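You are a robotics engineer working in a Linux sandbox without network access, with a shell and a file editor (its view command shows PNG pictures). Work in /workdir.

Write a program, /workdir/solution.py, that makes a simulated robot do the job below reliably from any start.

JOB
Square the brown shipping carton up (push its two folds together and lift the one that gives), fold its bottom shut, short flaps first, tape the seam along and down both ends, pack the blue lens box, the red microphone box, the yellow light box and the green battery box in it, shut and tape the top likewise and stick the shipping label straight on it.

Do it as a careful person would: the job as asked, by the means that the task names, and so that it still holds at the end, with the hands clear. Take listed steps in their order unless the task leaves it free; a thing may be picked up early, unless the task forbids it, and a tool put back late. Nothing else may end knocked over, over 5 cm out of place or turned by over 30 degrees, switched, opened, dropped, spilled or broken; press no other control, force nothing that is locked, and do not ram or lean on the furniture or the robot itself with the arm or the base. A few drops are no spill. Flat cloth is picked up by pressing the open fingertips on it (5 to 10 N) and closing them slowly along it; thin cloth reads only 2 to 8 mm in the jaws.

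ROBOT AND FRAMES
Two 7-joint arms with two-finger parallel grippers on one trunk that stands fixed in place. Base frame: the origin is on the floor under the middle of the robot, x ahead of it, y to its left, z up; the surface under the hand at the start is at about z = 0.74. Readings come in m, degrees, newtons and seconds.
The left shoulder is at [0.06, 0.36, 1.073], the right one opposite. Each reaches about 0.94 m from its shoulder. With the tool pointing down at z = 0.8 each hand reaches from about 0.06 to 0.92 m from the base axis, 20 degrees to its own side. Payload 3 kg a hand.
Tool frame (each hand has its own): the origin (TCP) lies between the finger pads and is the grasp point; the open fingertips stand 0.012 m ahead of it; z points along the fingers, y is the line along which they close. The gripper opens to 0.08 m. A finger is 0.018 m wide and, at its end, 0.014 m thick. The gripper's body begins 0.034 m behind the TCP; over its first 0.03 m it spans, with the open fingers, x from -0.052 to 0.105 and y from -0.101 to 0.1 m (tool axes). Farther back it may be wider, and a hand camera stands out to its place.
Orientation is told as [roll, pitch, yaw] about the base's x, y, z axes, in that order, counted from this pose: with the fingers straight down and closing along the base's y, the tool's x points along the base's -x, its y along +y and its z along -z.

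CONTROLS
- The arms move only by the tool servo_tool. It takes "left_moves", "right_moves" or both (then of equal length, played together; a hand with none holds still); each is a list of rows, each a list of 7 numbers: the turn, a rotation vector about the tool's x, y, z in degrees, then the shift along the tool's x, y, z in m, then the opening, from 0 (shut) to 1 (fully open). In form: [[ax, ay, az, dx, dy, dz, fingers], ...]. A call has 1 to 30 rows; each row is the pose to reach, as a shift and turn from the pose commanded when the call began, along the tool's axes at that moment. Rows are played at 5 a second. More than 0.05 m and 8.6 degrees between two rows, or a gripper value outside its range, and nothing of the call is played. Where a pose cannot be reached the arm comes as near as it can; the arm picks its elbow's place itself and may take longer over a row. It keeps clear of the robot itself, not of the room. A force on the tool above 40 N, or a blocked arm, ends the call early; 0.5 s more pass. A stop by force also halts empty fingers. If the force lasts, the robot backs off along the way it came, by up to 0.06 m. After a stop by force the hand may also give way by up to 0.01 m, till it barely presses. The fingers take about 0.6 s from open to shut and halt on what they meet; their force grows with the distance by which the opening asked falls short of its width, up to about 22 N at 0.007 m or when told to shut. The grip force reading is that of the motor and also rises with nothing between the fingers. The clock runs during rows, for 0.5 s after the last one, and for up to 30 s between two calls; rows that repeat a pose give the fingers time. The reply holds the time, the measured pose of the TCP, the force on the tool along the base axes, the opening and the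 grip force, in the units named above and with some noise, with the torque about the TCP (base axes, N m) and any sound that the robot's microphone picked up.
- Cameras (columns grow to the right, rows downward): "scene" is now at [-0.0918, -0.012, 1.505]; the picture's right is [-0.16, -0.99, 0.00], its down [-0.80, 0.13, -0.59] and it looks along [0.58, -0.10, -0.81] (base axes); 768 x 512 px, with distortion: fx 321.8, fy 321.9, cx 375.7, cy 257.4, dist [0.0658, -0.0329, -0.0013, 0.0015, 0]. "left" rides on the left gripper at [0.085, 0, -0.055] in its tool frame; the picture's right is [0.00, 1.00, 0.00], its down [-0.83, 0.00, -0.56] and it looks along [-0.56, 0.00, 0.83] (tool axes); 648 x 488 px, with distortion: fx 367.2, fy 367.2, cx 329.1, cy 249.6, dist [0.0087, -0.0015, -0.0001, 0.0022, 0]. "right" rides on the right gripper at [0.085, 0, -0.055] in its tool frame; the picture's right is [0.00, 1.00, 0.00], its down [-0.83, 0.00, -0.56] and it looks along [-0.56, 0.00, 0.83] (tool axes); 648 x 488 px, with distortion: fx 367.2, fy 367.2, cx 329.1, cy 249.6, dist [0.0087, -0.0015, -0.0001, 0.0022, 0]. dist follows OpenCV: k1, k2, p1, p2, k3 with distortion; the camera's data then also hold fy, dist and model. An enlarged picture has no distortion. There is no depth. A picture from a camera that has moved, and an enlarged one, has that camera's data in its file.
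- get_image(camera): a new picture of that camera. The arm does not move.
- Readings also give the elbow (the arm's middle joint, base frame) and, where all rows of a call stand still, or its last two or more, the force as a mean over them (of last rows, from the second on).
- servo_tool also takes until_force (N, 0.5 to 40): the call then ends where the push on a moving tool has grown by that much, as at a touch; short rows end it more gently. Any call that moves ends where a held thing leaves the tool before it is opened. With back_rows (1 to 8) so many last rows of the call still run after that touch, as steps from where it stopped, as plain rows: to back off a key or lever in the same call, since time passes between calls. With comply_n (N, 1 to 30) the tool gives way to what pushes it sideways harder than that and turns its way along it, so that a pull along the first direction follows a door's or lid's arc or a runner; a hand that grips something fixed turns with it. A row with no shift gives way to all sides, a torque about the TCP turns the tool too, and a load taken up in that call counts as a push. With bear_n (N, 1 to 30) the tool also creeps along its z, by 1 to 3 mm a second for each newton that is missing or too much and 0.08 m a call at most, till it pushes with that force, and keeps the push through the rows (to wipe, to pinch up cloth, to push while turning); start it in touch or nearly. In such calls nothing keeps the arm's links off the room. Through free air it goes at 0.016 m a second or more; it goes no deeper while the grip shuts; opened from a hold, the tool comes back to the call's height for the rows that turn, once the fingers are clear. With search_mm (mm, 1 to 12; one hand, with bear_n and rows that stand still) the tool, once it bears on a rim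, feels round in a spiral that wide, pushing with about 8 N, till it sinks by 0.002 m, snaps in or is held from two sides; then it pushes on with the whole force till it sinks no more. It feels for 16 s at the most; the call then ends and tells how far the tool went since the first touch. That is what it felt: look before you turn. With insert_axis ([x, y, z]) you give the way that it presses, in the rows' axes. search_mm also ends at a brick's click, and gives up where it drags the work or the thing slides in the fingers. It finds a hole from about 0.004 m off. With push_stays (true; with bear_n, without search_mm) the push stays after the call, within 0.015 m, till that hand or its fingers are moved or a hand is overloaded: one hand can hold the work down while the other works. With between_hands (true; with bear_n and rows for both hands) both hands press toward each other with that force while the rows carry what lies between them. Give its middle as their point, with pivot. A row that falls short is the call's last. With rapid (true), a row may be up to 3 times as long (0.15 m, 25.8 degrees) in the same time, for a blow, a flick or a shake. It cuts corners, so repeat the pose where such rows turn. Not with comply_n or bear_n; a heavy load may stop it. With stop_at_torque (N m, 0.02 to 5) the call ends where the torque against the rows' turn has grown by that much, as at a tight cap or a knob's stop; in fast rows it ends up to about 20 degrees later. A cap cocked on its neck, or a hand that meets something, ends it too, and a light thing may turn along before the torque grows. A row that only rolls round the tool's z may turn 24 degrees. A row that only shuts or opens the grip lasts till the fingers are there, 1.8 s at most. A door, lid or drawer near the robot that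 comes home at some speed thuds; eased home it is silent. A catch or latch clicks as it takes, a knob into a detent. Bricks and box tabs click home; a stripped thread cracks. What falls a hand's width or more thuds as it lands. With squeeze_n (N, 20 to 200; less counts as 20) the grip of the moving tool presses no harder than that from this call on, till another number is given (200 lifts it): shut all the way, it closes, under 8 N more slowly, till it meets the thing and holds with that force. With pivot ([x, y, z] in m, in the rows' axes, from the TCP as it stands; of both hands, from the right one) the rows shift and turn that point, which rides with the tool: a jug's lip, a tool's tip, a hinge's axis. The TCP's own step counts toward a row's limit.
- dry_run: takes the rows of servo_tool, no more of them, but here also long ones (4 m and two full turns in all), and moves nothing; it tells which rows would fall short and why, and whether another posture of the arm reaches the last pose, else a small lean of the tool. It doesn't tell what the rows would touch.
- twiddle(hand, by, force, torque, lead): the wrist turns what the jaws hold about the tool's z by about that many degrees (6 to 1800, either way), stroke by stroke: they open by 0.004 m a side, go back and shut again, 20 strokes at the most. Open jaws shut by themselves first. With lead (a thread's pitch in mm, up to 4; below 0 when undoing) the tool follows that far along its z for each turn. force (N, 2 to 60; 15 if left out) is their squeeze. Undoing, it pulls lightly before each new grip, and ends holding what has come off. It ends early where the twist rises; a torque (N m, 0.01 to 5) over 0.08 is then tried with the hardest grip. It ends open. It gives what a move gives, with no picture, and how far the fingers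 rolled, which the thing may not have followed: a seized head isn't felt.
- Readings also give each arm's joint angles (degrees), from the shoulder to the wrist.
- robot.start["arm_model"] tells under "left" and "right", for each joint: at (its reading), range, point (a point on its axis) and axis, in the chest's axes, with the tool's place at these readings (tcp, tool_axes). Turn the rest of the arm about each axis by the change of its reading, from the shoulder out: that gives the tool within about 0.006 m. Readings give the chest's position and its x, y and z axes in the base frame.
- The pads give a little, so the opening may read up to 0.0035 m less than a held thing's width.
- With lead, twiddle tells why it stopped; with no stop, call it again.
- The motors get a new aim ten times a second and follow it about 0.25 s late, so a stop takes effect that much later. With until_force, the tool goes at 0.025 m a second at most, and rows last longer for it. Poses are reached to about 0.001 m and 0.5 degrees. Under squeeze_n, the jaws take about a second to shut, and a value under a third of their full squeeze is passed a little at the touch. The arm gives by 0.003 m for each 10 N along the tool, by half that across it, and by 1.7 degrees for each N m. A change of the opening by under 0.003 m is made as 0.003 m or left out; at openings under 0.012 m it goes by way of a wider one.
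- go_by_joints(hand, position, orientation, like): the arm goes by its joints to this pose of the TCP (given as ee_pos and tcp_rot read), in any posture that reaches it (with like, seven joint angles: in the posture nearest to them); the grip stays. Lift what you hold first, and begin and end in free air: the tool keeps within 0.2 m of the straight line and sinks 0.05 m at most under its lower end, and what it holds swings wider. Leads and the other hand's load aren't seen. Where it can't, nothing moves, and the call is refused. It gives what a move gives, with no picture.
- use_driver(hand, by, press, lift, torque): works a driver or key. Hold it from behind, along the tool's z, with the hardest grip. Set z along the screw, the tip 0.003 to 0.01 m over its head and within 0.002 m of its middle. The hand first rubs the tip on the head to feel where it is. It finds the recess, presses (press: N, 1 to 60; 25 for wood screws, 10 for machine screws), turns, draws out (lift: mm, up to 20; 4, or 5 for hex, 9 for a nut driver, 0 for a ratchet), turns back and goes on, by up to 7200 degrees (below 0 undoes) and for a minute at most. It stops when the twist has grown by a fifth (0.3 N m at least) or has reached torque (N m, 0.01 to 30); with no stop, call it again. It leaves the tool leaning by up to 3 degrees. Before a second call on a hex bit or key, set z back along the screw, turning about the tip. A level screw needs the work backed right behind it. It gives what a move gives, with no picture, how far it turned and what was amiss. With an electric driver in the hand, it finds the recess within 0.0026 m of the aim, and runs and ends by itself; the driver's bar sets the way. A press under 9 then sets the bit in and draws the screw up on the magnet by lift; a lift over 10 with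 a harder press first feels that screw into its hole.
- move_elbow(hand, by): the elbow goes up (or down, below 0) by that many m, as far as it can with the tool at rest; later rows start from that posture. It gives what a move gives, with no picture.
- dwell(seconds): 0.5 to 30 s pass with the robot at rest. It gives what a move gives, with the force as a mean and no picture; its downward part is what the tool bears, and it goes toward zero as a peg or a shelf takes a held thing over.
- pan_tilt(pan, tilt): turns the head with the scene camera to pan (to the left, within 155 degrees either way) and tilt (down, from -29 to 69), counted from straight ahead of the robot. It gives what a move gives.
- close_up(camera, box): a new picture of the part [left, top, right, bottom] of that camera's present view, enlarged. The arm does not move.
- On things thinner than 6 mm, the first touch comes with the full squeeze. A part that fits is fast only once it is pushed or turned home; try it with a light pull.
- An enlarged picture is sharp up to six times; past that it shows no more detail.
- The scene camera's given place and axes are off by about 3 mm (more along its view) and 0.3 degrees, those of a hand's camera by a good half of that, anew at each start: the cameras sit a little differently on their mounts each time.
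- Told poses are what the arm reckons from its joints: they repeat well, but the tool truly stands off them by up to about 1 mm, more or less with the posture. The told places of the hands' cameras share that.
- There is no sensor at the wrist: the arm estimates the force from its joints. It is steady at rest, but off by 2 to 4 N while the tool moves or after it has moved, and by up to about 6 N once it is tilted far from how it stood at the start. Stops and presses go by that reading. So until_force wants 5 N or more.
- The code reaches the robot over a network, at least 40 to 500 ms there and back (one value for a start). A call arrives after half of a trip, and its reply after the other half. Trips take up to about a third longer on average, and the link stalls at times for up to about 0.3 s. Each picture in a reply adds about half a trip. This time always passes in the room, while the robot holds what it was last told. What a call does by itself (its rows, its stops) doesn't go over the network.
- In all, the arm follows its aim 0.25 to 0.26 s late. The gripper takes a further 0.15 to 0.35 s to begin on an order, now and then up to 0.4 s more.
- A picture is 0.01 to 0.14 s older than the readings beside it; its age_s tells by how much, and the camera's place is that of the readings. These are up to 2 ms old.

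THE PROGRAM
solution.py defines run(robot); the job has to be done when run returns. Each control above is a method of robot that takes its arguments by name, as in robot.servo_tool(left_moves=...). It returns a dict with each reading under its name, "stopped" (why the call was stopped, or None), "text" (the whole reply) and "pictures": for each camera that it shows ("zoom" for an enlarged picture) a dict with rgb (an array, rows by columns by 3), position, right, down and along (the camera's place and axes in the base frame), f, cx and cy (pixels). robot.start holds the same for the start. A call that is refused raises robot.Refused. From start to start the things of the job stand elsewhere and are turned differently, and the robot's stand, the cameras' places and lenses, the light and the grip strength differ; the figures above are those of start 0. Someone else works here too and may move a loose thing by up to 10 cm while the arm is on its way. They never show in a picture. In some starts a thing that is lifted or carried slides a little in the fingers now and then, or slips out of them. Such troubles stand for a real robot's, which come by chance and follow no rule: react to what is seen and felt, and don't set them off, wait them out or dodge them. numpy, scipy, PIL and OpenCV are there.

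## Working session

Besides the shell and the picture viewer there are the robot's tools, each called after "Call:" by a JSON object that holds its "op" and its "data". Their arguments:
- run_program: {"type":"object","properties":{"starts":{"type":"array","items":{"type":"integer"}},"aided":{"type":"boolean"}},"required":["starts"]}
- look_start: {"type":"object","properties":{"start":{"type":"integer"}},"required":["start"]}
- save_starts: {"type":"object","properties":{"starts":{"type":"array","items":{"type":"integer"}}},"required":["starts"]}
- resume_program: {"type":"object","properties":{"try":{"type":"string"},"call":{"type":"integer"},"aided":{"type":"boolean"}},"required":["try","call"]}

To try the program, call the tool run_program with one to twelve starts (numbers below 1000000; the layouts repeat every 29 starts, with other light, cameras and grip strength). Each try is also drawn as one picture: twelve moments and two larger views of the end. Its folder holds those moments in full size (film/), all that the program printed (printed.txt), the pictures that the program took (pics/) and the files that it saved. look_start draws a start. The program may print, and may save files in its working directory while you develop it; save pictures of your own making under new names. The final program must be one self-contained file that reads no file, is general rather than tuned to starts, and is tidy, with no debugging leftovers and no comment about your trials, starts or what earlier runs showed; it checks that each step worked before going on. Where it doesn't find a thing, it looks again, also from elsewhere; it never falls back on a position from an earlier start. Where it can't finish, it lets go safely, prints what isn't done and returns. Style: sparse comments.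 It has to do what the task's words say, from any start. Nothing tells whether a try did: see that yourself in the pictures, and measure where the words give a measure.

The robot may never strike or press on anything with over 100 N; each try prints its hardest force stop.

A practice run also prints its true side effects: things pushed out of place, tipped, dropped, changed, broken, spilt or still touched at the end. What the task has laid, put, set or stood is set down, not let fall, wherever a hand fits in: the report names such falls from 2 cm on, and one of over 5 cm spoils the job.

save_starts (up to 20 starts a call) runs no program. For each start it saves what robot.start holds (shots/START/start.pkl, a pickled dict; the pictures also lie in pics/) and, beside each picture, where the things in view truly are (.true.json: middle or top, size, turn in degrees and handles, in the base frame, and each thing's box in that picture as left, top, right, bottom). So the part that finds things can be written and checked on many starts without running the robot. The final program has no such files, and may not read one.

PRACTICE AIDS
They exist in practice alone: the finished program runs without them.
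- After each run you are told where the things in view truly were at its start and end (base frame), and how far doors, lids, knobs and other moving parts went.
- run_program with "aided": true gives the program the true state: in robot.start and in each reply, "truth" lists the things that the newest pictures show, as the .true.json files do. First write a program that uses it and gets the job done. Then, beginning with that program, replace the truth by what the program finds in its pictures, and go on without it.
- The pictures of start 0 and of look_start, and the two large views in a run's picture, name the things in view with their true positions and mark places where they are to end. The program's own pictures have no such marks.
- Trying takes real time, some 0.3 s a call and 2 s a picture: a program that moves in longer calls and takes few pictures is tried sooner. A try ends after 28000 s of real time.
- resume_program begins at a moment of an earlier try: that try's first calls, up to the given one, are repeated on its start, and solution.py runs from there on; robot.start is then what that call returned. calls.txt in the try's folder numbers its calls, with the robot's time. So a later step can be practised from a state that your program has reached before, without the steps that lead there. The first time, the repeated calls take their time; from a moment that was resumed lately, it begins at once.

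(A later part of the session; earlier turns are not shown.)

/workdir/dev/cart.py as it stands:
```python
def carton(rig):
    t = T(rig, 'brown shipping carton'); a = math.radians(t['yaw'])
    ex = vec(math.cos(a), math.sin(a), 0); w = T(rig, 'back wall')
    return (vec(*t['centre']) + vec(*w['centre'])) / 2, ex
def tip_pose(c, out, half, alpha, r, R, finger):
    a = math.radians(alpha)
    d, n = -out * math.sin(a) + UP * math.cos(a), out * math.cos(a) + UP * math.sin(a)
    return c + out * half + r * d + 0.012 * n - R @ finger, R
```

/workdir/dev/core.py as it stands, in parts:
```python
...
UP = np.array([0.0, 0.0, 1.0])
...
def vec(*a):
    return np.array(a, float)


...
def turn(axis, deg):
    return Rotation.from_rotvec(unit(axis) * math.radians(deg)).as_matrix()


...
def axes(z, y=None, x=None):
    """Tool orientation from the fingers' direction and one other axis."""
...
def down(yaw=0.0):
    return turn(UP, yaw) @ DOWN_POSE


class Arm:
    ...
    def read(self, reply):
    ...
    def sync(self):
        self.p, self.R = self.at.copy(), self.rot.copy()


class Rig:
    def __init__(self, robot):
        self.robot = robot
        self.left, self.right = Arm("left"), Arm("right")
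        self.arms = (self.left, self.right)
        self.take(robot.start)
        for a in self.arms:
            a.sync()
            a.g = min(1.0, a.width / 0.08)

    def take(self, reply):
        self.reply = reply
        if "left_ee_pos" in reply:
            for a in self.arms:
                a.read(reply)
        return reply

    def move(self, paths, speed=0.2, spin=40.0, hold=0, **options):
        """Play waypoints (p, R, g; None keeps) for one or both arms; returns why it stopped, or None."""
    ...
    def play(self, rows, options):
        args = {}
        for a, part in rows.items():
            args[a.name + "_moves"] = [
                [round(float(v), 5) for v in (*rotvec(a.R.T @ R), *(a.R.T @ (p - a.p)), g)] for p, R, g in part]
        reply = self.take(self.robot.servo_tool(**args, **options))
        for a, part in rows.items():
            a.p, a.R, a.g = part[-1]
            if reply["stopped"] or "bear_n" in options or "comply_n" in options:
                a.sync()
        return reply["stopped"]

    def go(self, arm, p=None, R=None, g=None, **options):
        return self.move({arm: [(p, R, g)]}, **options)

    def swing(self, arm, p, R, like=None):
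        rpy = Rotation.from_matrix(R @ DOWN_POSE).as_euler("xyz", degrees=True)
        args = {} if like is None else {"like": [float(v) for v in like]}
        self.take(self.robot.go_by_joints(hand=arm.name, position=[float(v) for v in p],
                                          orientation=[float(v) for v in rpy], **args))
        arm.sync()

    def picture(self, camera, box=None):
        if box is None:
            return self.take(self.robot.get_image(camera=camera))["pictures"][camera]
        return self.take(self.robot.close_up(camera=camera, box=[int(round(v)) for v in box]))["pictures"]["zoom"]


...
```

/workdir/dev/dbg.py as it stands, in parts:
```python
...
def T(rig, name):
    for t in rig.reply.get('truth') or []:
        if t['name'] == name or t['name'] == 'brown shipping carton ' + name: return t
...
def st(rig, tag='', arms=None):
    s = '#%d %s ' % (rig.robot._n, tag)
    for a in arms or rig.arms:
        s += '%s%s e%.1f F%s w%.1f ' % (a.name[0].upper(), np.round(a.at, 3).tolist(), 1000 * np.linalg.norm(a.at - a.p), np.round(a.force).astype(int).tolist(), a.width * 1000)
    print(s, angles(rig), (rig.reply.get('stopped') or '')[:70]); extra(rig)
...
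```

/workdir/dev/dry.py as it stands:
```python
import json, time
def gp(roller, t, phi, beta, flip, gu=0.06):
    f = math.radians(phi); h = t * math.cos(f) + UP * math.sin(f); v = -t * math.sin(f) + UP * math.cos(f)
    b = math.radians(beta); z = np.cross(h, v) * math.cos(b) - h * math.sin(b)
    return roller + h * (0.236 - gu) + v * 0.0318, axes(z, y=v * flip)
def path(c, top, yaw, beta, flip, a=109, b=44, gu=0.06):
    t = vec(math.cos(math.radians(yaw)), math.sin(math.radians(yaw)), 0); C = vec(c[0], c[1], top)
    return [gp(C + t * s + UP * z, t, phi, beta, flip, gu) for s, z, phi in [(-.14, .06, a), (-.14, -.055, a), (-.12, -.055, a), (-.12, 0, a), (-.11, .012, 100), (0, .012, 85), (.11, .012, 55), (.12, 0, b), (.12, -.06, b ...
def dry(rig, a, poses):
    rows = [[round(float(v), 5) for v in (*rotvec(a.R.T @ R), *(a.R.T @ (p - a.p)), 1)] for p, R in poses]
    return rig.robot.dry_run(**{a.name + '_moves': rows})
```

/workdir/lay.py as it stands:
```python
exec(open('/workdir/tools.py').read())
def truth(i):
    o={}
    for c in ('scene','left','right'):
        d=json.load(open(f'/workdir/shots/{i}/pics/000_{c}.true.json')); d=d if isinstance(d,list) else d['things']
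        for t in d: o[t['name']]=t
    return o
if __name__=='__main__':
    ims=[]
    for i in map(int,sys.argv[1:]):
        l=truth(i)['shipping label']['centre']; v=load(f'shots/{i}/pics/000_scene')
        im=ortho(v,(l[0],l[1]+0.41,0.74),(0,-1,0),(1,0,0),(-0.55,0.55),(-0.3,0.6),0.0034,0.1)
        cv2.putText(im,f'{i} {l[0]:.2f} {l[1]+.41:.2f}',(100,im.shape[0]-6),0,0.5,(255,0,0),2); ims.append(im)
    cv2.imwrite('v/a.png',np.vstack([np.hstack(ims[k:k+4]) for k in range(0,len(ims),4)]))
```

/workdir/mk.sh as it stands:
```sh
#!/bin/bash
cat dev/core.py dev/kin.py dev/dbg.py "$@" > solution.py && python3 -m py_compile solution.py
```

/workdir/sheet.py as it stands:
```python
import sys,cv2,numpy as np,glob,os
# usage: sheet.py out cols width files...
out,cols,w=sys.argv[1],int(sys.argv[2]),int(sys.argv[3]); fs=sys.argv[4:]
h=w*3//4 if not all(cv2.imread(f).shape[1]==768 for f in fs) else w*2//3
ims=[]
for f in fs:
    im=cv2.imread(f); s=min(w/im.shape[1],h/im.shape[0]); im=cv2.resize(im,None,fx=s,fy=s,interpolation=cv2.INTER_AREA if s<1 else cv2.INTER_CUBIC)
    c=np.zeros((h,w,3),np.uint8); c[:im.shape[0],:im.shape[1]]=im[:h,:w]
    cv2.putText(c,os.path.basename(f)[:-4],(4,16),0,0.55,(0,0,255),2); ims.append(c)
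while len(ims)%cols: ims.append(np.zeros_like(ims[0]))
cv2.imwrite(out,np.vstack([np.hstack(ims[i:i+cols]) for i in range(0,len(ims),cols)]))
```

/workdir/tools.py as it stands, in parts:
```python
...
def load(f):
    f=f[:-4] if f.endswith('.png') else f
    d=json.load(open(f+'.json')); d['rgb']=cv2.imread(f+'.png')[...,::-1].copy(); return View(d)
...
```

Call:
{"op": "resume_program", "data": {"try": "027_start25", "call": 1, "aided": true}}

```text
start 25: the program ran to its end; ended at 30 s after 17 calls; force stops 0; side effects: ship label is still touched; picture: runs/031_start25/film.png
truly, at the start (base frame, m): brown shipping carton middle [0.557, 0.113, 0.742], turned -92.0 degrees; blue lens box middle [0.708, 0.387, 0.766], turned -86.0 degrees; brown shipping carton inside top [0.512, 0.115, 0.823], turned -92.0 degrees; red microphone box middle [0.682, 0.299, 0.76], turned -2.0 degrees; yellow light box middle [0.575, 0.389, 0.759], turned 3.0 degrees; green battery box middle [0.558, 0.299, 0.758], turned -5.0 degrees; shipping label middle [0.7, -0.397, 0.825], turned -90.0 degrees; brown shipping carton back bottom flap middle [0.459, -0.043, 0.751], turned to 0.0 degrees (shut 90.0, open 0.0); brown shipping carton back wall middle [0.551, -0.047, 0.751], turned to 178.0 degrees (shut 90.0, open 0.0); brown shipping carton back top flap middle [0.642, -0.05, 0.751], turned to 0.0 degrees (shut 90.0, open 0.0); brown shipping carton front bottom flap middle [0.466, 0.117, 0.742], turned to 0.0 degrees (shut 90.0, open 0.0); shallow goods tray middle [0.63, 0.345, 0.747], turned -90.0 degrees; brown shipping carton left bottom flap middle [0.471, 0.147, 0.748], turned to 0.0 degrees (shut 90.0, open 0.0); brown shipping carton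 left wall middle [0.558, 0.143, 0.748], turned to 2.0 degrees (shut 90.0, open 0.0); brown shipping carton front top flap middle [0.648, 0.109, 0.742], turned to 0.0 degrees (shut 90.0, open 0.0); brown shipping carton left top flap middle [0.646, 0.14, 0.748], turned to 0.0 degrees (shut 90.0, open 0.0)
truly, at the end (base frame, m): brown shipping carton middle [0.557, 0.113, 0.742], turned -92.0 degrees; blue lens box middle [0.708, 0.387, 0.766], turned -86.0 degrees; brown shipping carton inside top [0.512, 0.115, 0.823], turned -92.0 degrees; red microphone box middle [0.682, 0.299, 0.76], turned -2.0 degrees; yellow light box middle [0.575, 0.389, 0.759], turned 3.0 degrees; green battery box middle [0.558, 0.299, 0.758], turned -5.0 degrees; shipping label middle [0.714, -0.396, 0.922], turned -90.0 degrees; label feeder middle [0.726, -0.397, 0.787], turned -90.0 degrees; red tape gun middle [0.64, -0.272, 0.779], turned 0.0 degrees; packing tool board middle [0.64, -0.335, 0.745], turned -90.0 degrees; brown shipping carton back top flap middle [0.642, -0.05, 0.751], turned to 0.0 degrees (shut 90.0, open 0.0); brown shipping carton back wall middle [0.551, -0.047, 0.751], turned to 178.0 degrees (shut 90.0, open 0.0); brown shipping carton back bottom flap middle [0.459, -0.043, 0.751], turned to 0.0 degrees (shut 90.0, open 0.0); brown shipping carton front top flap middle [0.648, 0.109, 0.742], turned to 0.0 degrees (shut 90.0, open 0.0); brown shipping carton left top flap middle [0.646, 0.14, 0.748], turned to 0.0 degrees (shut 90.0, open 0.0); brown shipping carton left wall middle [0.558, 0.143, 0.748], turned to 2.0 degrees (shut 90.0, open 0.0)
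truly, parts that move: brown shipping carton back bottom flap turns from 90 (shut) to 0 (open) degrees: 0 at the start, 0 to 0 on the way, 0 at the end; brown shipping carton back wall turns from 90 (shut) to 0 (open) degrees: 178 at the start, 178 to 178 on the way, 178 at the end; brown shipping carton back top flap turns from 90 (shut) to 0 (open) degrees: 0 at the start, 0 to 0 on the way, 0 at the end; brown shipping carton front bottom flap turns from 90 (shut) to 0 (open) degrees: 0 at the start, 0 to 0 on the way, 0 at the end; brown shipping carton left bottom flap turns from 90 (shut) to 0 (open) degrees: 0 at the start, 0 to 0 on the way, 0 at the end; brown shipping carton left wall turns from 90 (shut) to 0 (open) degrees: 2 at the start, 2 to 2 on the way, 2 at the end; brown shipping carton front top flap turns from 90 (shut) to 0 (open) degrees: 0 at the start, 0 to 0 on the way, 0 at the end; brown shipping carton left top flap turns from 90 (shut) to 0 (open) degrees: 0 at the start, 0 to 0 on the way, 0 at the end
every row is in reach
[ -77.3   33.4   65.6  137.  -161.7   23.    40.2]
[ 0.68   -0.2066  0.9397] [ 0.     -0.6606 -0.7507]
#7 at R[0.649, -0.398, 0.825] e0.5 F[0, 0, -3] w32.0  C[0.557, 0.113, 0.742] y-92 t0 bw=178 
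     {'name': 'shipping label', 'centre': [0.7, -0.397, 0.825], 'size': [0.076, 0.114, 0.0], 'yaw': -90.0, 'tilt': 0, 'foot_top_z': [0.824, 0.826]}
#9 shut R[0.65, -0.397, 0.833] e8.4 F[0, -3, 16] w7.6  C[0.557, 0.113, 0.742] y-92 t0 bw=178 
     {'name': 'shipping label', 'centre': [0.701, -0.397, 0.829], 'size': [0.076, 0.114, 0.0], 'yaw': -90.0, 'tilt': 0, 'foot_top_z': [0.825, 0.833]}
#11 up R[0.649, -0.397, 0.846] e1.0 F[1, 1, -2] w0.2  C[0.557, 0.113, 0.742] y-92 t0 bw=178 
     {'name': 'shipping label', 'centre': [0.699, -0.396, 0.837], 'size': [0.076, 0.114, 0.0], 'yaw': -90.0, 'tilt': 0, 'foot_top_z': [0.825, 0.849]}
#13 up R[0.669, -0.397, 0.876] e0.7 F[1, -2, -3] w0.2  C[0.557, 0.113, 0.742] y-92 t0 bw=178 
     {'name': 'shipping label', 'centre': [0.716, -0.396, 0.852], 'size': [0.076, 0.114, 0.0], 'yaw': -90.0, 'tilt': 28, 'foot_top_z': [0.825, 0.878]}
#15 up R[0.669, -0.397, 0.926] e0.6 F[0, -1, -3] w0.2  C[0.557, 0.113, 0.742] y-92 t0 bw=178 
     {'name': 'shipping label', 'centre': [0.705, -0.396, 0.887], 'size': [0.076, 0.114, 0.0], 'yaw': -90.0, 'tilt': 50, 'foot_top_z': [0.845, 0.928]}
#17 up R[0.669, -0.397, 0.95] e14.6 F[2, 1, -5] w0.2  C[0.557, 0.113, 0.742] y-92 t0 bw=178 
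   > right hand out of reach, approached as far as the arm can: row 5 (row 5: joint 5 at its end (1 is at the shoulder); short by 0.004 m and 3.0 degrees)
     {'name': 'shipping label', 'centre': [0.714, -0.396, 0.922], 'size': [0.076, 0.114, 0.0], 'yaw': -90.0, 'tilt': 36, 'foot_top_z': [0.891, 0.952]}
```

```bash
cd /workdir && python3 sheet.py v/a.png 3 480 runs/031_start25/pics/*zoom.png
```

```text
(no output)
```

View /workdir/v/a.png

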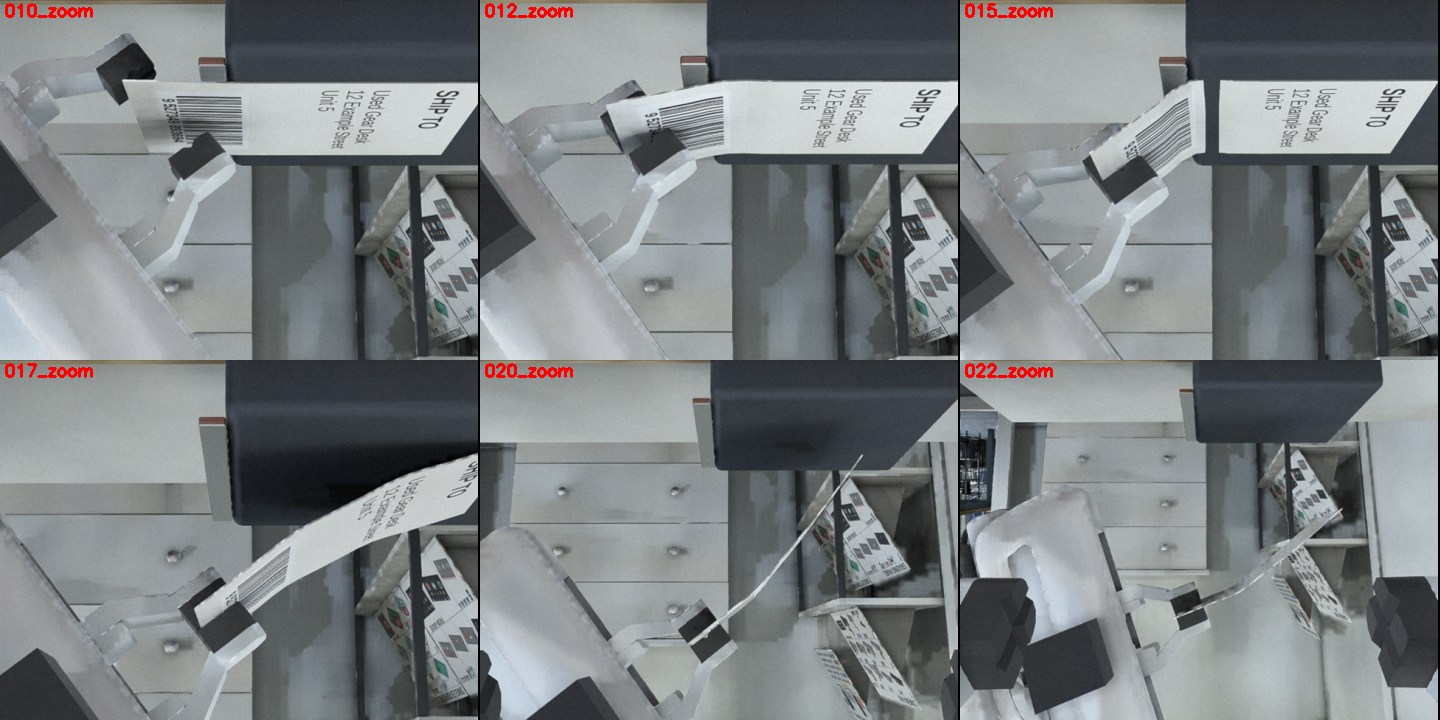

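```bash
cd /workdir
python3 -c "
exec(open('lay.py').read().split('if __name__')[0])
import collections
zs=collections.defaultdict(set); names=collections.Counter()
for i in range(29):
    t=truth(i)
    for k,v in t.items():
        names[k]+=1
        if 'carton ' not in k: zs[k].add((v['centre'][2],tuple(v.get('size',()))))
    d=pickle.load(open(f'shots/{i}/start.pkl','rb'))
    l=t.get('shipping label'); c=t.get('brown shipping carton'); g=t.get('red tape gun')
    print(i,'lab',l['centre'][:2],l['yaw'],'cart',np.round(np.array(c['centre'][:2])-l['centre'][:2],3),c['yaw'],'gun',g and (np.round(np.array(g['centre'][:2])-l['centre'][:2],3),g['yaw']), d['head pan, tilt'], np.round(d['chest position'],3))
for k,v in zs.items(): print(k,names[k],v)
"
```

```text
0 lab [0.492, -0.463] -92.0 cart [-0.031  0.481] -109.0 gun None [-9.4, 53.9] [0.    0.    1.073]
1 lab [0.5, -0.297] -90.0 cart [-0.061  0.487] -83.0 gun (array([-0.06 ,  0.124]), 0.0) [11.4, 51.0] [0.    0.    1.073]
2 lab [0.7, -0.397] -90.0 cart [-0.028  0.459] -88.0 gun None [1.1, 46.4] [0.    0.    1.073]
3 lab [0.662, -0.453] -90.0 cart [-0.071  0.466] -89.0 gun (array([-0.06 ,  0.125]), 0.0) [-1.5, 47.6] [-0.    -0.     1.073]
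4 lab [0.504, -0.407] -90.0 cart [-0.042  0.486] -87.0 gun None [-4.1, 53.3] [0.    0.    1.073]
5 lab [0.75, -0.447] -90.0 cart [-0.102  0.5  ] -108.0 gun (array([-0.06 ,  0.125]), 0.0) [-13.2, 35.8] [ 0.    -0.     1.073]
6 lab [0.5, -0.498] -93.0 cart [-0.092  0.492] -92.0 gun (array([-0.054,  0.127]), -3.0) [-9.3, 51.9] [ 0.    -0.     1.073]
7 lab [0.55, -0.297] -90.0 cart [-0.093  0.479] -81.0 gun (array([-0.06 ,  0.124]), 0.0) [12.5, 50.1] [ 0.    -0.     1.073]
8 lab [0.516, -0.303] -90.0 cart [-0.074  0.513] -87.0 gun (array([-0.062,  0.124]), 0.0) [2.8, 53.3] [ 0.    -0.     1.073]
9 lab [0.584, -0.406] -94.0 cart [-0.018  0.505] -81.0 gun (array([-0.052,  0.128]), -4.0) [-3.2, 49.1] [-0.    -0.     1.073]
10 lab [0.512, -0.462] -90.0 cart [-0.046  0.484] -113.0 gun (array([-0.061,  0.124]), 0.0) [-5.3, 53.4] [-0.    -0.     1.073]
11 lab [0.548, -0.37] -91.0 cart [-0.09   0.508] -101.0 gun (array([-0.059,  0.125]), -1.0) [2.1, 52.0] [0.    0.    1.073]
12 lab [0.595, -0.348] -90.0 cart [-0.093  0.468] -91.0 gun (array([-0.06 ,  0.125]), 0.0) [1.6, 50.1] [-0.     0.     1.073]
13 lab [0.701, -0.42] -90.0 cart [-0.062  0.473] -81.0 gun (array([-0.059,  0.125]), 0.0) [-5.2, 46.9] [ 0.    -0.     1.073]
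14 lab [0.5, -0.347] -90.0 cart [-0.053  0.481] -88.0 gun None [4.3, 52.3] [0.    0.    1.073]
15 lab [0.561, -0.41] -90.0 cart [-0.05   0.477] -102.0 gun (array([-0.061,  0.124]), 0.0) [0.7, 52.0] [-0.     0.     1.073]
16 lab [0.583, -0.457] -95.0 cart [-0.031  0.495] -83.0 gun (array([-0.05 ,  0.129]), -5.0) [-1.8, 47.1] [0.    0.    1.073]
17 lab [0.603, -0.369] -90.0 cart [-0.046  0.482] -99.0 gun None [-1.8, 50.4] [ 0.    -0.     1.073]
18 lab [0.504, -0.418] -91.0 cart [-0.056  0.472] -86.0 gun None [-0.6, 54.2] [-0.     0.     1.073]
19 lab [0.55, -0.347] -90.0 cart [-0.085  0.492] -90.0 gun (array([-0.06 ,  0.124]), 0.0) [4.9, 51.2] [-0.    -0.     1.073]
20 lab [0.53, -0.506] -92.0 cart [-0.04  0.49] -76.0 gun (array([-0.056,  0.126]), -2.0) [-5.8, 52.9] [0.    0.    1.073]
21 lab [0.695, -0.407] -91.0 cart [-0.089  0.498] -99.0 gun (array([-0.059,  0.125]), -1.0) [-2.0, 45.9] [0.    0.    1.073]
22 lab [0.538, -0.367] -93.0 cart [-0.038  0.496] -86.0 gun (array([-0.052,  0.128]), -3.0) [0.5, 49.8] [ 0.    -0.     1.073]
23 lab [0.6, -0.497] -90.0 cart [-0.064  0.474] -98.0 gun (array([-0.06 ,  0.124]), 0.0) [-4.6, 49.0] [ 0.    -0.     1.073]
24 lab [0.642, -0.353] -91.0 cart [-0.053  0.474] -89.0 gun (array([-0.058,  0.126]), -1.0) [2.1, 46.6] [-0.     0.     1.073]
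25 lab [0.7, -0.397] -90.0 cart [-0.143  0.51 ] -92.0 gun None [-2.9, 45.6] [ 0.    -0.     1.073]
26 lab [0.514, -0.447] -91.0 cart [-0.06   0.507] -102.0 gun None [-7.0, 54.0] [-0.    -0.     1.073]
27 lab [0.546, -0.413] -92.0 cart [-0.054  0.474] -94.0 gun (array([-0.056,  0.127]), -2.0) [-4.4, 50.1] [0.    0.    1.073]
28 lab [0.501, -0.398] -91.0 cart [-0.042  0.495] -95.0 gun (array([-0.059,  0.125]), -1.0) [4.0, 51.8] [ 0.    -0.     1.073]
brown shipping carton 29 {(0.742, (0.22, 0.101, 0.004))}
blue lens box 29 {(0.766, (0.058, 0.058, 0.044))}
red microphone box 29 {(0.76, (0.1, 0.044, 0.032))}
yellow light box 29 {(0.759, (0.085, 0.052, 0.03))}
green battery box 29 {(0.758, (0.066, 0.044, 0.028))}
shipping label 29 {(0.825, (0.076, 0.114, 0.0))}
shallow goods tray 28 {(0.747, (0.2, 0.26, 0.014))}
red tape gun 21 {(0.779, (0.307, 0.125, 0.058))}
packing tool board 5 {(0.745, (0.25, 0.33, 0.01))}
lilac t-shirt 1 {(0.784, ())}
label feeder 1 {(0.787, (0.12, 0.118, 0.075))}
```

```bash
cd /workdir && python3 - <<'E'
s=open('dev/core.py').read()
s=s.replace('''        reply = self.take(self.robot.servo_tool(**args, **options))
        for a, part in rows.items():
            a.p, a.R, a.g = part[-1]
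            if reply["stopped"] or "bear_n" in options or "comply_n" in options:
                a.sync()
        return reply["stopped"]
''','''        reply = self.take(self.robot.servo_tool(**args, **options))
        self.heard += " ".join(line for line in reply["text"].split("\\n") if line.startswith("heard"))
        for a, part in rows.items():
            a.p, a.R, a.g = part[-1]
            if reply["stopped"] or a.name + " hand out of reach" in reply["text"]:
                a.sync()
        return reply["stopped"] or ("out of reach" if "out of reach" in reply["text"] else None)
''').replace('''        self.take(robot.start)
''','''        self.heard = ""
        self.take(robot.start)
''').replace('''    def go(self, arm''','''    def both(self, *poses, **options):
        return self.move({a: [p[a] for p in poses] for a in self.arms}, **options)

    def go(self, arm''')
open('dev/core.py','w').write(s)
E
cat > dev/box.py <<'E'


TABLE = 0.74
LENGTH, WIDTH, WALL, FLAP, CARD = 0.22, 0.16, 0.101, 0.08, 0.004
HIGH_RIM, LOW_RIM = TABLE + FLAP + WALL + 0.0005, TABLE + CARD + WALL


def heading(deg):
    return vec(math.cos(math.radians(deg)), math.sin(math.radians(deg)), 0.0)


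def leaning(out, tilt, x):
    """A hand whose wrist leans toward out, its camera toward x."""
    return turn(np.cross(UP, out), tilt) @ axes(-UP, x=x)


class Box:
    """The standing carton: the middle of its upper rim, and the seam's heading toward the robot."""

    def __init__(self, at, yaw, rim):
        self.c, self.yaw, self.rim = vec(at[0], at[1], rim), yaw, rim
        self.t = heading(yaw)
        self.n = np.cross(self.t, UP)


def clasp(rig, box, z, push, tilt=50.0, roll=0.0):
    """Both hands' open fingertips on the long walls."""
    poses = {}
    for arm, out in ((rig.left, box.n), (rig.right, -box.n)):
        Q = turn(box.n, roll)
        R, level = Q @ leaning(out, tilt, out), Q @ leaning(out, 90, out)
        edge = vec(0.009 if tilt > 90 else -0.009, 0, 0)
        wall = vec(*box.c[:2], z) + out * (WIDTH / 2 + CARD - push)
        poses[arm] = (wall + level @ edge - R @ (edge + vec(0, 0, 0.012)), R, 1.0)
    return poses


def raised(poses, dz):
    return {a: (p[0] + dz * UP,) + tuple(p[1:]) for a, p in poses.items()}
E
cat > dev/e12.py <<'E'
def tbox(rig, rim):
    rig.picture('scene'); c, ex = carton(rig); y = math.degrees(math.atan2(ex[1], ex[0])) % 180
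    y = y + 180 if y < 110 else y
    print('box', c, y); return Box(c, y, rim)
def run(robot):
    rig = Rig(robot); L, R = rig.arms; R.g = 0.0
    g = vec(0.5474, -0.304, 0.779) + 0.06 * heading(9)
    rig.move({R: [(vec(0.55, -0.3, 1.15), down(9)), (g + 0.1 * UP,)]}); rig.go(R, g, speed=0.05, hold=1); st(rig, 'gun down')
    rig.go(R, g=0.6, hold=3); rig.go(R, g + 0.25 * UP)
    b = tbox(rig, HIGH_RIM)
    p = clasp(rig, b, 0.868, -0.03)
    for a in rig.arms: rig.swing(a, p[a][0] + 0.14 * UP, p[a][1]); print(a.joints)
    rig.both(p); st(rig)
    rig.both(clasp(rig, b, 0.868, -0.008), speed=0.08); rig.both(clasp(rig, b, 0.868, 0.005), speed=0.02, hold=2); st(rig, 'clasp')
    rig.both(clasp(rig, b, 0.94, 0.005), speed=0.08); st(rig)
    rig.both(*[clasp(rig, b, 0.94, 0.005, t) for t in (60, 70, 80, 90)], spin=25); st(rig); print(L.joints, R.joints)
    for sgn in (1, -1):
        ps = [clasp(rig, b, 0.94, 0.005, 90, sgn * r) for r in range(45, 181, 45)]
        print(sgn, 'camera x', ps[1][L][1][:, 0], [dry(rig, a, [q[a][:2] for q in ps])['text'][:200] for a in rig.arms])
    sgn = 1 if clasp(rig, b, 0.94, 0.005, 90, 90)[L][1][0, 0] < 0 else -1
    for rs in ((30, 60, 90), (120, 150, 180)):
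        rig.both(*[clasp(rig, b, 0.94, 0.005, 90, sgn * r) for r in rs], spin=30); st(rig); print(L.joints, R.joints)
    rig.both(*[clasp(rig, b, 0.94, 0.005, t, 180) for t in (100, 115)], spin=25); st(rig)
    z = TABLE + 0.925 - 0.868
    rig.both(clasp(rig, b, z + 0.02, 0.005, 115, 180), speed=0.08); st(rig)
    rig.both(clasp(rig, b, z - 0.001, 0.005, 115, 180), speed=0.03, hold=2); st(rig)
    rig.picture('scene', [250, 160, 510, 330])
    rig.both(clasp(rig, b, z, -0.01, 115, 180), clasp(rig, b, z + 0.05, -0.05, 115, 180), clasp(rig, b, z + 0.2, -0.1, 115, 180), speed=0.08); st(rig)
    print(L.joints, R.joints)
    tbox(rig, LOW_RIM)
E
./mk.sh dev/dry.py dev/cart.py dev/box.py dev/e12.py
```

```text
(no output)
```

Call:
{"op": "resume_program", "data": {"try": "026_start25", "call": 97, "aided": true}}

```text
start 25: the program ran to its end; ended at 257 s after 24 calls; force stops 0; side effects: none; picture: runs/032_start25/film.png
truly, at the start (base frame, m): brown shipping carton middle [0.557, 0.113, 0.742], turned -92.0 degrees; blue lens box middle [0.708, 0.387, 0.766], turned -86.0 degrees; brown shipping carton inside top [0.512, 0.115, 0.823], turned -92.0 degrees; red microphone box middle [0.682, 0.299, 0.76], turned -2.0 degrees; yellow light box middle [0.575, 0.389, 0.759], turned 3.0 degrees; green battery box middle [0.558, 0.299, 0.758], turned -5.0 degrees; shipping label middle [0.7, -0.397, 0.825], turned -90.0 degrees; brown shipping carton back bottom flap middle [0.459, -0.043, 0.751], turned to 0.0 degrees (shut 90.0, open 0.0); brown shipping carton back wall middle [0.551, -0.047, 0.751], turned to 178.0 degrees (shut 90.0, open 0.0); brown shipping carton back top flap middle [0.642, -0.05, 0.751], turned to 0.0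 degrees (shut 90.0, open 0.0); brown shipping carton front bottom flap middle [0.466, 0.117, 0.742], turned to 0.0 degrees (shut 90.0, open 0.0); shallow goods tray middle [0.63, 0.345, 0.747], turned -90.0 degrees; brown shipping carton left bottom flap middle [0.471, 0.147, 0.748], turned to 0.0 degrees (shut 90.0, open 0.0); brown shipping carton left wall middle [0.558, 0.143, 0.748], turned to 2.0 degrees (shut 90.0, open 0.0); brown shipping carton front top flap middle [0.648, 0.109, 0.742], turned to 0.0 degrees (shut 90.0, open 0.0); brown shipping carton left top flap middle [0.646, 0.14, 0.748], turned to 0.0 degrees (shut 90.0, open 0.0)
truly, at the end (base frame, m): brown shipping carton middle [0.499, 0.101, 0.792], turned 3.0 degrees; blue lens box middle [0.708, 0.387, 0.766], turned -86.0 degrees; red microphone box middle [0.682, 0.299, 0.76], turned -2.0 degrees; yellow light box middle [0.575, 0.389, 0.759], turned 3.0 degrees; green battery box middle [0.558, 0.299, 0.758], turned -5.0 degrees; shipping label middle [0.7, -0.397, 0.825], turned -90.0 degrees; brown shipping carton front top flap middle [0.499, 0.101, 0.884], turned to 0.0 degrees (shut 90.0, open 0.0); brown shipping carton back top flap middle [0.513, -0.061, 0.884], turned to 1.2 degrees (shut 90.0, open 0.0); brown shipping carton back wall middle [0.513, -0.062, 0.792], turned to 91.9 degrees (shut 90.0, open 0.0); brown shipping carton left top flap middle [0.395, 0.013, 0.88], turned to 0.0 degrees (shut 90.0, open 0.0); brown shipping carton right top flap middle [0.618, 0.025, 0.88], turned to 0.1 degrees (shut 90.0, open 0.0); red tape gun middle [0.637, -0.274, 0.779], turned 9.0 degrees; brown shipping carton back bottom flap middle [0.511, -0.022, 0.742], turned to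 90.2 degrees (shut 90.0, open 0.0); brown shipping carton front bottom flap middle [0.502, 0.06, 0.742], turned to 90.4 degrees (shut 90.0, open 0.0); brown shipping carton left wall middle [0.395, 0.013, 0.792], turned to 88.1 degrees (shut 90.0, open 0.0); brown shipping carton right wall middle [0.618, 0.025, 0.792], turned to 88.1 degrees (shut 90.0, open 0.0)
truly, parts that move: brown shipping carton back bottom flap turns from 90 (shut) to 0 (open) degrees: 0 at the start, 0 to 90.4 on the way, 90.2 at the end; brown shipping carton back wall turns from 90 (shut) to 0 (open) degrees: 178 at the start, 91.9 to 178 on the way, 91.9 at the end; brown shipping carton back top flap turns from 90 (shut) to 0 (open) degrees: 0 at the start, 0 to 1.3 on the way, 1.2 at the end; brown shipping carton front bottom flap turns from 90 (shut) to 0 (open) degrees: 0 at the start, 0 to 90.5 on the way, 90.4 at the end; brown shipping carton left bottom flap turns from 90 (shut) to 0 (open) degrees: 0 at the start, 0 to 96.6 on the way, 93.1 at the end; brown shipping carton left wall turns from 90 (shut) to 0 (open) degrees: 2 at the start, 2 to 88.1 on the way, 88.1 at the end; brown shipping carton front top flap turns from 90 (shut) to 0 (open) degrees: 0 at the start, -1.1 to 1 on the way, 0 at the end; brown shipping carton left top flap turns from 90 (shut) to 0 (open) degrees: 0 at the start, 0 to 0 on the way, 0 at the end
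0] w80.0 R[0.513, -0.109, 0.878] e0.5 F[0, 2, -1] w79.8  C[0.504, 0.101, 0.871] y-177 t90 bbf=90 bw=92 fbf=90 lbf=97 rbf=93 
#11 clasp L[0.502, 0.117, 0.878] e3.9 F[-2, 10, 0] w80.0 R[0.512, -0.079, 0.878] e4.5 F[2, -8, -3] w80.0  C[0.505, 0.101, 0.871] y-177 t90 bbf=90 bw=92 fbf=90 lbf=97 rbf=93 
#12  L[0.502, 0.117, 0.95] e4.1 F[-3, 9, -2] w80.0 R[0.512, -0.079, 0.949] e4.7 F[1, -8, -4] w79.8  C[0.506, 0.101, 0.943] y-177 t90 bbf=90 bw=92 fbf=90 lbf=97 rbf=93 
#13  L[0.502, 0.114, 0.94] e4.5 F[-4, 10, -2] w80.0 R[0.512, -0.076, 0.939] e4.6 F[1, -7, -4] w79.8  C[0.505, 0.101, 0.942] y-177 t90 bbf=90 bw=92 fbf=90 lbf=97 rbf=93 
[ -44.2   29.    50.9  139.    87.3   67.3 -159. ] [  10.3   22.3   -0.3  132.8   96.4   86.9 -155.2]
1 camera x [-0.9986 -0.0523 -0.    ] ['every row is in reach', 'every row is in reach']
-1 camera x [ 0.9986  0.0523 -0.    ] ['left hand would fall short: row 3, 4 (row 3: joint 2, 7 at its end (1 is at the shoulder); short by 0.002 m and 23.0 degrees; another posture of the arm reaches the last pose)', 'right hand would fall short: row 3, 4 (row 3: joint 2, 7 at its end (1 is at the shoulder); short by 0.002 m and 23.0 degrees; another posture of the arm reaches the last pose)']
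#18  L[0.502, 0.114, 0.94] e4.6 F[-4, 10, -1] w80.0 R[0.512, -0.076, 0.939] e4.7 F[2, -8, -5] w79.8  C[0.506, 0.101, 0.937] y-3 t90 bbf=90 bw=92 fbf=90 lbf=95 rbf=92 
[-43.3  28.5  50.  139.   87.9  67.8 -69. ] [  7.8  22.4   2.3 133.   96.3  86.2 -65.5]
#19  L[0.502, 0.114, 0.939] e3.9 F[-4, 12, -2] w80.0 R[0.512, -0.077, 0.939] e5.3 F[3, -8, -4] w79.8  C[0.501, 0.1, 0.936] y3 t90 bbf=90 bw=92 fbf=90 lbf=94 rbf=91 
[-42.4  28.   49.1 139.   87.9  68.3  21.2] [  7.4  22.4   2.7 132.8  95.8  85.9  24.7]
#20  L[0.502, 0.117, 0.946] e4.2 F[-2, 9, -2] w80.0 R[0.513, -0.079, 0.945] e4.8 F[1, -7, -3] w79.8  C[0.501, 0.101, 0.936] y3 t90 bbf=90 bw=92 fbf=90 lbf=93 rbf=91 
#21  L[0.502, 0.117, 0.823] e4.2 F[-2, 10, -1] w80.0 R[0.512, -0.079, 0.822] e4.4 F[1, -6, -2] w79.8  C[0.5, 0.101, 0.813] y3 t90 bbf=90 bw=92 fbf=90 lbf=93 rbf=91 
#22  L[0.501, 0.117, 0.801] e4.2 F[-2, 10, 0] w80.0 R[0.512, -0.079, 0.802] e4.5 F[1, -7, -2] w79.8  C[0.5, 0.101, 0.793] y3 t90 bbf=90 bw=92 fbf=90 lbf=93 rbf=91 
#24  L[0.496, 0.217, 1.003] e0.4 F[-1, -1, -1] w80.0 R[0.516, -0.179, 1.003] e1.1 F[1, 3, -3] w79.8  C[0.499, 0.101, 0.792] y3 t90 bbf=90 bw=92 fbf=90 
[-44.8  -5.4  42.  144.5  76.3  73.4  41.7] [  7.6   1.6  -5.1 137.7  72.7  71.6  43.5]
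box [0.506  0.0195 0.792 ] 183.0
```

```bash
cd /workdir
tail -3 runs/032_start25/calls.txt | cut -c1-150; ls runs/032_start25/pics | tail -4; python3 sheet.py v/a.png 2 640 $(ls runs/032_start25/pics/*.png | tail -2)
```

```text
119 252.6 s close_up
120 256.8 s servo_tool
121 257.0 s get_image
157_zoom.json
157_zoom.png
159_scene.json
159_scene.png
```

View /workdir/v/a.png

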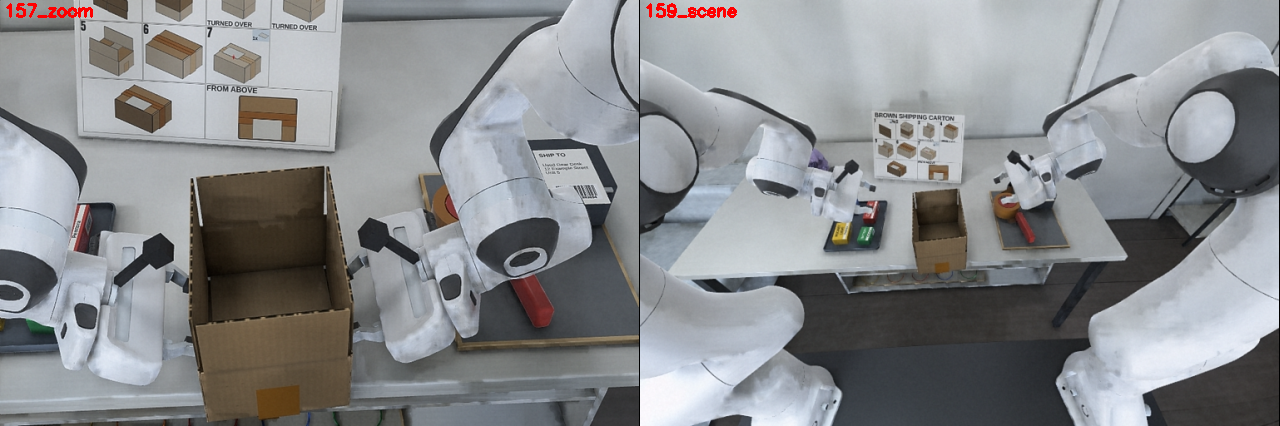

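```bash
cd /workdir && python3 -c "
import json
d=json.load(open('runs/032_start25/pics/159_scene.true.json')) if __import__('os').path.exists('runs/032_start25/pics/159_scene.true.json') else json.load(open('shots/25/pics/000_scene.true.json'))
d=d if isinstance(d,list) else d['things']
for t in d:
    if 'carton' in t['name']: print(t)
"
python3 -c "
exec(open('tools.py').read())
v=load('runs/032_start25/pics/157_zoom'); print(v.rgb.shape)
im=cv2.resize(v.rgb[170:520,200:480,::-1],None,fx=3,fy=3,interpolation=cv2.INTER_CUBIC); cv2.imwrite('v/a.png',im)"
```

```text
{'name': 'brown shipping carton', 'centre': [0.557, 0.113, 0.742], 'size': [0.22, 0.101, 0.004], 'yaw': -92.0, 'tilt': 0, 'foot_top_z': [0.74, 0.743]}
{'name': 'brown shipping carton inside', 'top': [0.512, 0.115, 0.823], 'size': [0.208, 0.148], 'yaw': -92.0}
{'name': 'brown shipping carton back bottom flap', 'centre': [0.459, -0.043, 0.751], 'handles': [[0.426, -0.077, 0.751]], 'moves': 'turns', 'axis': [-0.04, -1.0, 0.0], 'pivot': [0.5, -0.045, 0.751], 'now': 0.0, 'shut_open': [90.0, 0.0], 'box': [345, 294, 418, 317]}
{'name': 'brown shipping carton back wall', 'centre': [0.551, -0.047, 0.751], 'moves': 'turns', 'axis': [-1.0, 0.04, 0.0], 'pivot': [0.546, -0.157, 0.749], 'now': 178.0, 'shut_open': [90.0, 0.0], 'box': [345, 269, 417, 296]}
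{'name': 'brown shipping carton back top flap', 'centre': [0.642, -0.05, 0.751], 'handles': [[0.674, -0.052, 0.751]], 'moves': 'turns', 'axis': [0.04, 1.0, 0.0], 'pivot': [0.601, -0.049, 0.751], 'now': 0.0, 'shut_open': [90.0, 0.0], 'box': [348, 252, 413, 270]}
{'name': 'brown shipping carton front bottom flap', 'centre': [0.466, 0.117, 0.742], 'handles': [[0.435, 0.154, 0.742]], 'moves': 'turns', 'axis': [0.04, 1.0, 0.0], 'pivot': [0.506, 0.115, 0.742], 'now': 0.0, 'shut_open': [90.0, 0.0], 'box': [290, 297, 364, 320]}
{'name': 'brown shipping carton left bottom flap', 'centre': [0.471, 0.147, 0.748], 'handles': [[0.438, 0.122, 0.749]], 'moves': 'turns', 'axis': [-0.04, -1.0, 0.03], 'pivot': [0.511, 0.145, 0.748], 'now': 0.0, 'shut_open': [90.0, 0.0], 'box': [290, 294, 345, 318]}
{'name': 'brown shipping carton left wall', 'centre': [0.558, 0.143, 0.748], 'moves': 'turns', 'axis': [-1.0, 0.04, 0.0], 'pivot': [0.555, 0.063, 0.749], 'now': 2.0, 'shut_open': [90.0, 0.0], 'box': [295, 271, 348, 296]}
{'name': 'brown shipping carton front top flap', 'centre': [0.648, 0.109, 0.742], 'handles': [[0.68, 0.108, 0.742]], 'moves': 'turns', 'axis': [-0.04, -1.0, 0.0], 'pivot': [0.608, 0.111, 0.742], 'now': 0.0, 'shut_open': [90.0, 0.0], 'box': [347, 255, 349, 271]}
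{'name': 'brown shipping carton left top flap', 'centre': [0.646, 0.14, 0.748], 'handles': [[0.678, 0.138, 0.748]], 'moves': 'turns', 'axis': [0.04, 1.0, -0.03], 'pivot': [0.605, 0.141, 0.748], 'now': 0.0, 'shut_open': [90.0, 0.0], 'box': [301, 254, 348, 273]}
(512, 768, 3)
```

View /workdir/v/a.png

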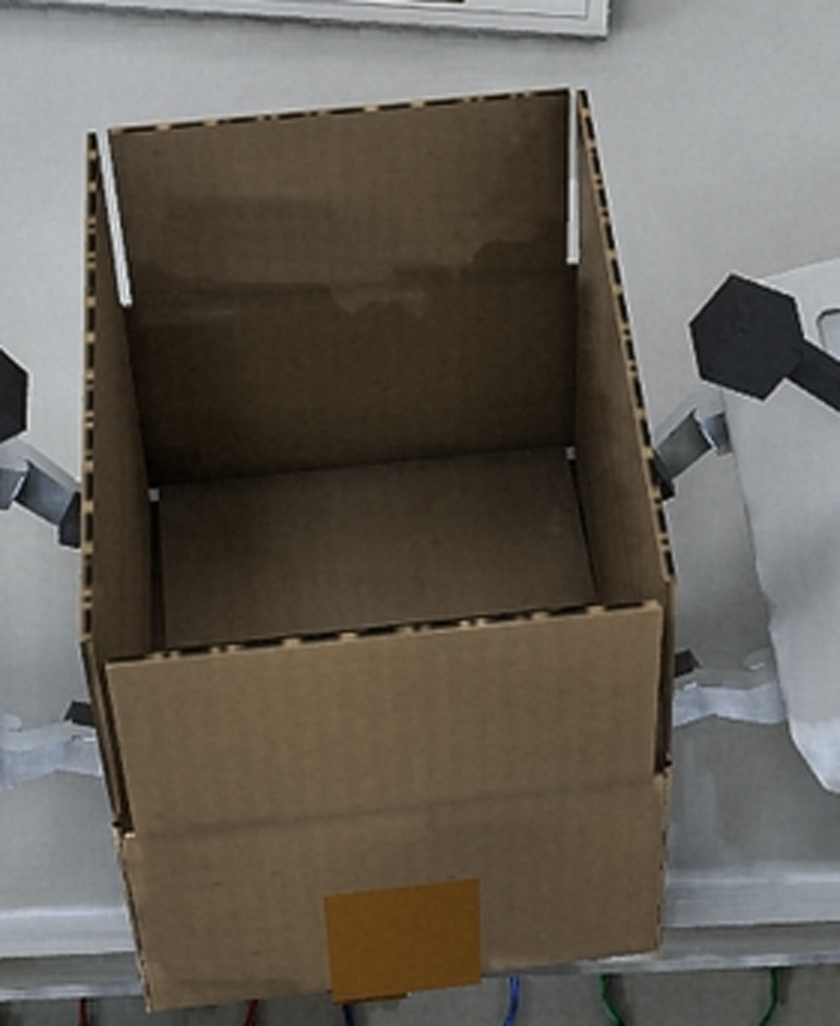

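```bash
cd /workdir
python3 - <<'E'
s=open('/workdir/dev/box.py').read()
s=s.replace('HIGH_RIM, LOW_RIM = TABLE + FLAP + WALL + 0.0005, TABLE + CARD + WALL','HIGH_RIM, LOW_RIM = TABLE + FLAP + WALL + 0.001, TABLE + WALL + CARD / 2')
s+='''

def on_flap(box, out, long, angle, r, lean, inside=False):
    """Open fingertips on a flap that is folded inward by angle, r from its crease."""
    a = math.radians(angle)
    hinge = box.c + out * ((WIDTH if long else LENGTH) + CARD) / 2 - (0 if long else CARD) * UP
    along, face = UP * math.cos(a) - out * math.sin(a), out * math.cos(a) + UP * math.sin(a)
    R = leaning(out, lean, out)
    return hinge + r * along + (-0.012 if inside else 0.012) * face - 0.005 * R[:, 2], R, 1.0
'''
open('/workdir/dev/box.py','w').write(s)
E
cat > dev/tb.py <<'E'
def tbox(rig, rim, pic=True):
    if pic: rig.picture('scene')
    c, ex = carton(rig); y = math.degrees(math.atan2(ex[1], ex[0])) % 180
    y = y + 180 if y < 110 else y
    print('box', c, y); return Box(c, y, rim)
E
cat > dev/e13.py <<'E'
def run(robot):
    rig = Rig(robot); L, R = rig.arms
    b = tbox(rig, LOW_RIM, False)
    p = clasp(rig, b, 0.81, -0.04, 115, 180)
    rig.both(raised(p, 0.1), p); rig.both(clasp(rig, b, 0.81, -0.006, 115, 180), speed=0.08); rig.both(clasp(rig, b, 0.81, 0.005, 115, 180), speed=0.03, hold=1)
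    b2 = Box((0.585, 0.02), 180, LOW_RIM)
    rig.both(clasp(rig, b, 0.82, 0.005, 115, 180), clasp(rig, b2, 0.82, 0.005, 115, 180), clasp(rig, b2, 0.81, 0.005, 115, 180), speed=0.06, hold=1); st(rig)
    rig.both(clasp(rig, b2, 0.81, -0.02, 115, 180), clasp(rig, b2, 1.0, -0.1, 115, 180), speed=0.12)
    b = tbox(rig, LOW_RIM)
    side = {L: b.n, R: -b.n}
    def long(al, r, lean, inside): return {a: on_flap(b, side[a], True, al, r, lean, inside) for a in rig.arms}
    p = long(8, 0.06, 20, True)
    rig.both({a: (a.p, p[a][1] @ turn(UP, 90 * np.sign((p[a][1] @ turn(UP, 90))[:, 0] @ b.t))) for a in p}, {a: (p[a][0] + 0.08 * UP, p[a][1]) for a in p}); st(rig); print(L.joints, R.joints)
    rig.both(p, speed=0.1); st(rig)
    for als in ((-10, -30), (-50, -70), (-85,)):
        rig.both(*[long(al, 0.06, 20, True) for al in als], speed=0.06, hold=1); st(rig)
    rig.both(long(-60, 0.06, 20, True), long(-20, 0.075, 20, True), raised(long(-20, 0.075, 20, True), 0.1), hold=2); st(rig)
    rig.both({L: (vec(0.55, 0.33, 1.0), down(0)), R: (vec(0.5, -0.3, 1.05), down(0))})
    b = tbox(rig, LOW_RIM)
    rig.picture('scene', [250, 160, 510, 330])
    plan = (('red microphone box', 0.027, 0.012, 23, 25, 0.792), ('yellow light box', -0.027, 0.012, 23, 25, 0.792), ('green battery box', 0, -0.035, 0, 5, 0.811), ('blue lens box', 0, 0.035, 0, 25, 0.827))
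    for name, s, n, tau, sig, z in plan:
        rig.picture('scene'); t = T(rig, name); b = tbox(rig, LOW_RIM, False)
        yaw = (t['yaw'] + 45) % 90 - 45; u = heading(yaw)
        top = vec(*t['centre'][:2], t['foot_top_z'][1]); Rp = leaning(u, sig, -u)
        rig.move({L: [(top + 0.1 * UP, Rp, min(1, (t['size'][1] + 0.02) / 0.08))]}); rig.go(L, top, speed=0.1, hold=1)
        rig.go(L, g=0.0, hold=1); w = L.width
        R0 = leaning(-b.n, sig, b.n); R1 = turn(np.cross(UP, -b.t * np.sign(s)), tau) @ R0 if s else R0
        over = b.c + n * b.n
        rig.move({L: [(top + 0.2 * UP,), (over + 0.13 * UP, R0)]}, hold=2); st(rig, name, [L]); print(w, L.joints)
        rig.go(L, over + 0.01 * UP, speed=0.08); st(rig, 'in', [L])
        goal = vec(*(over + s * b.t)[:2], z)
        rig.go(L, goal, R1, speed=0.04, spin=15, hold=2); st(rig, 'down', [L]); print('    ', T(rig, name))
        rig.go(L, g=(w + 0.012) / 0.08, hold=3); print('    ', T(rig, name))
        rig.move({L: [(goal + 0.02 * UP,), (over + 0.02 * UP, R0), (over + 0.13 * UP,)]}, speed=0.08, spin=25); st(rig, 'out', [L])
        rig.go(L, vec(0.55, 0.33, 1.0), down(0))
    rig.picture('scene', [280, 180, 450, 310])
E
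./mk.sh dev/dry.py dev/cart.py dev/box.py dev/tb.py dev/e13.py
```

```text
(no output)
```

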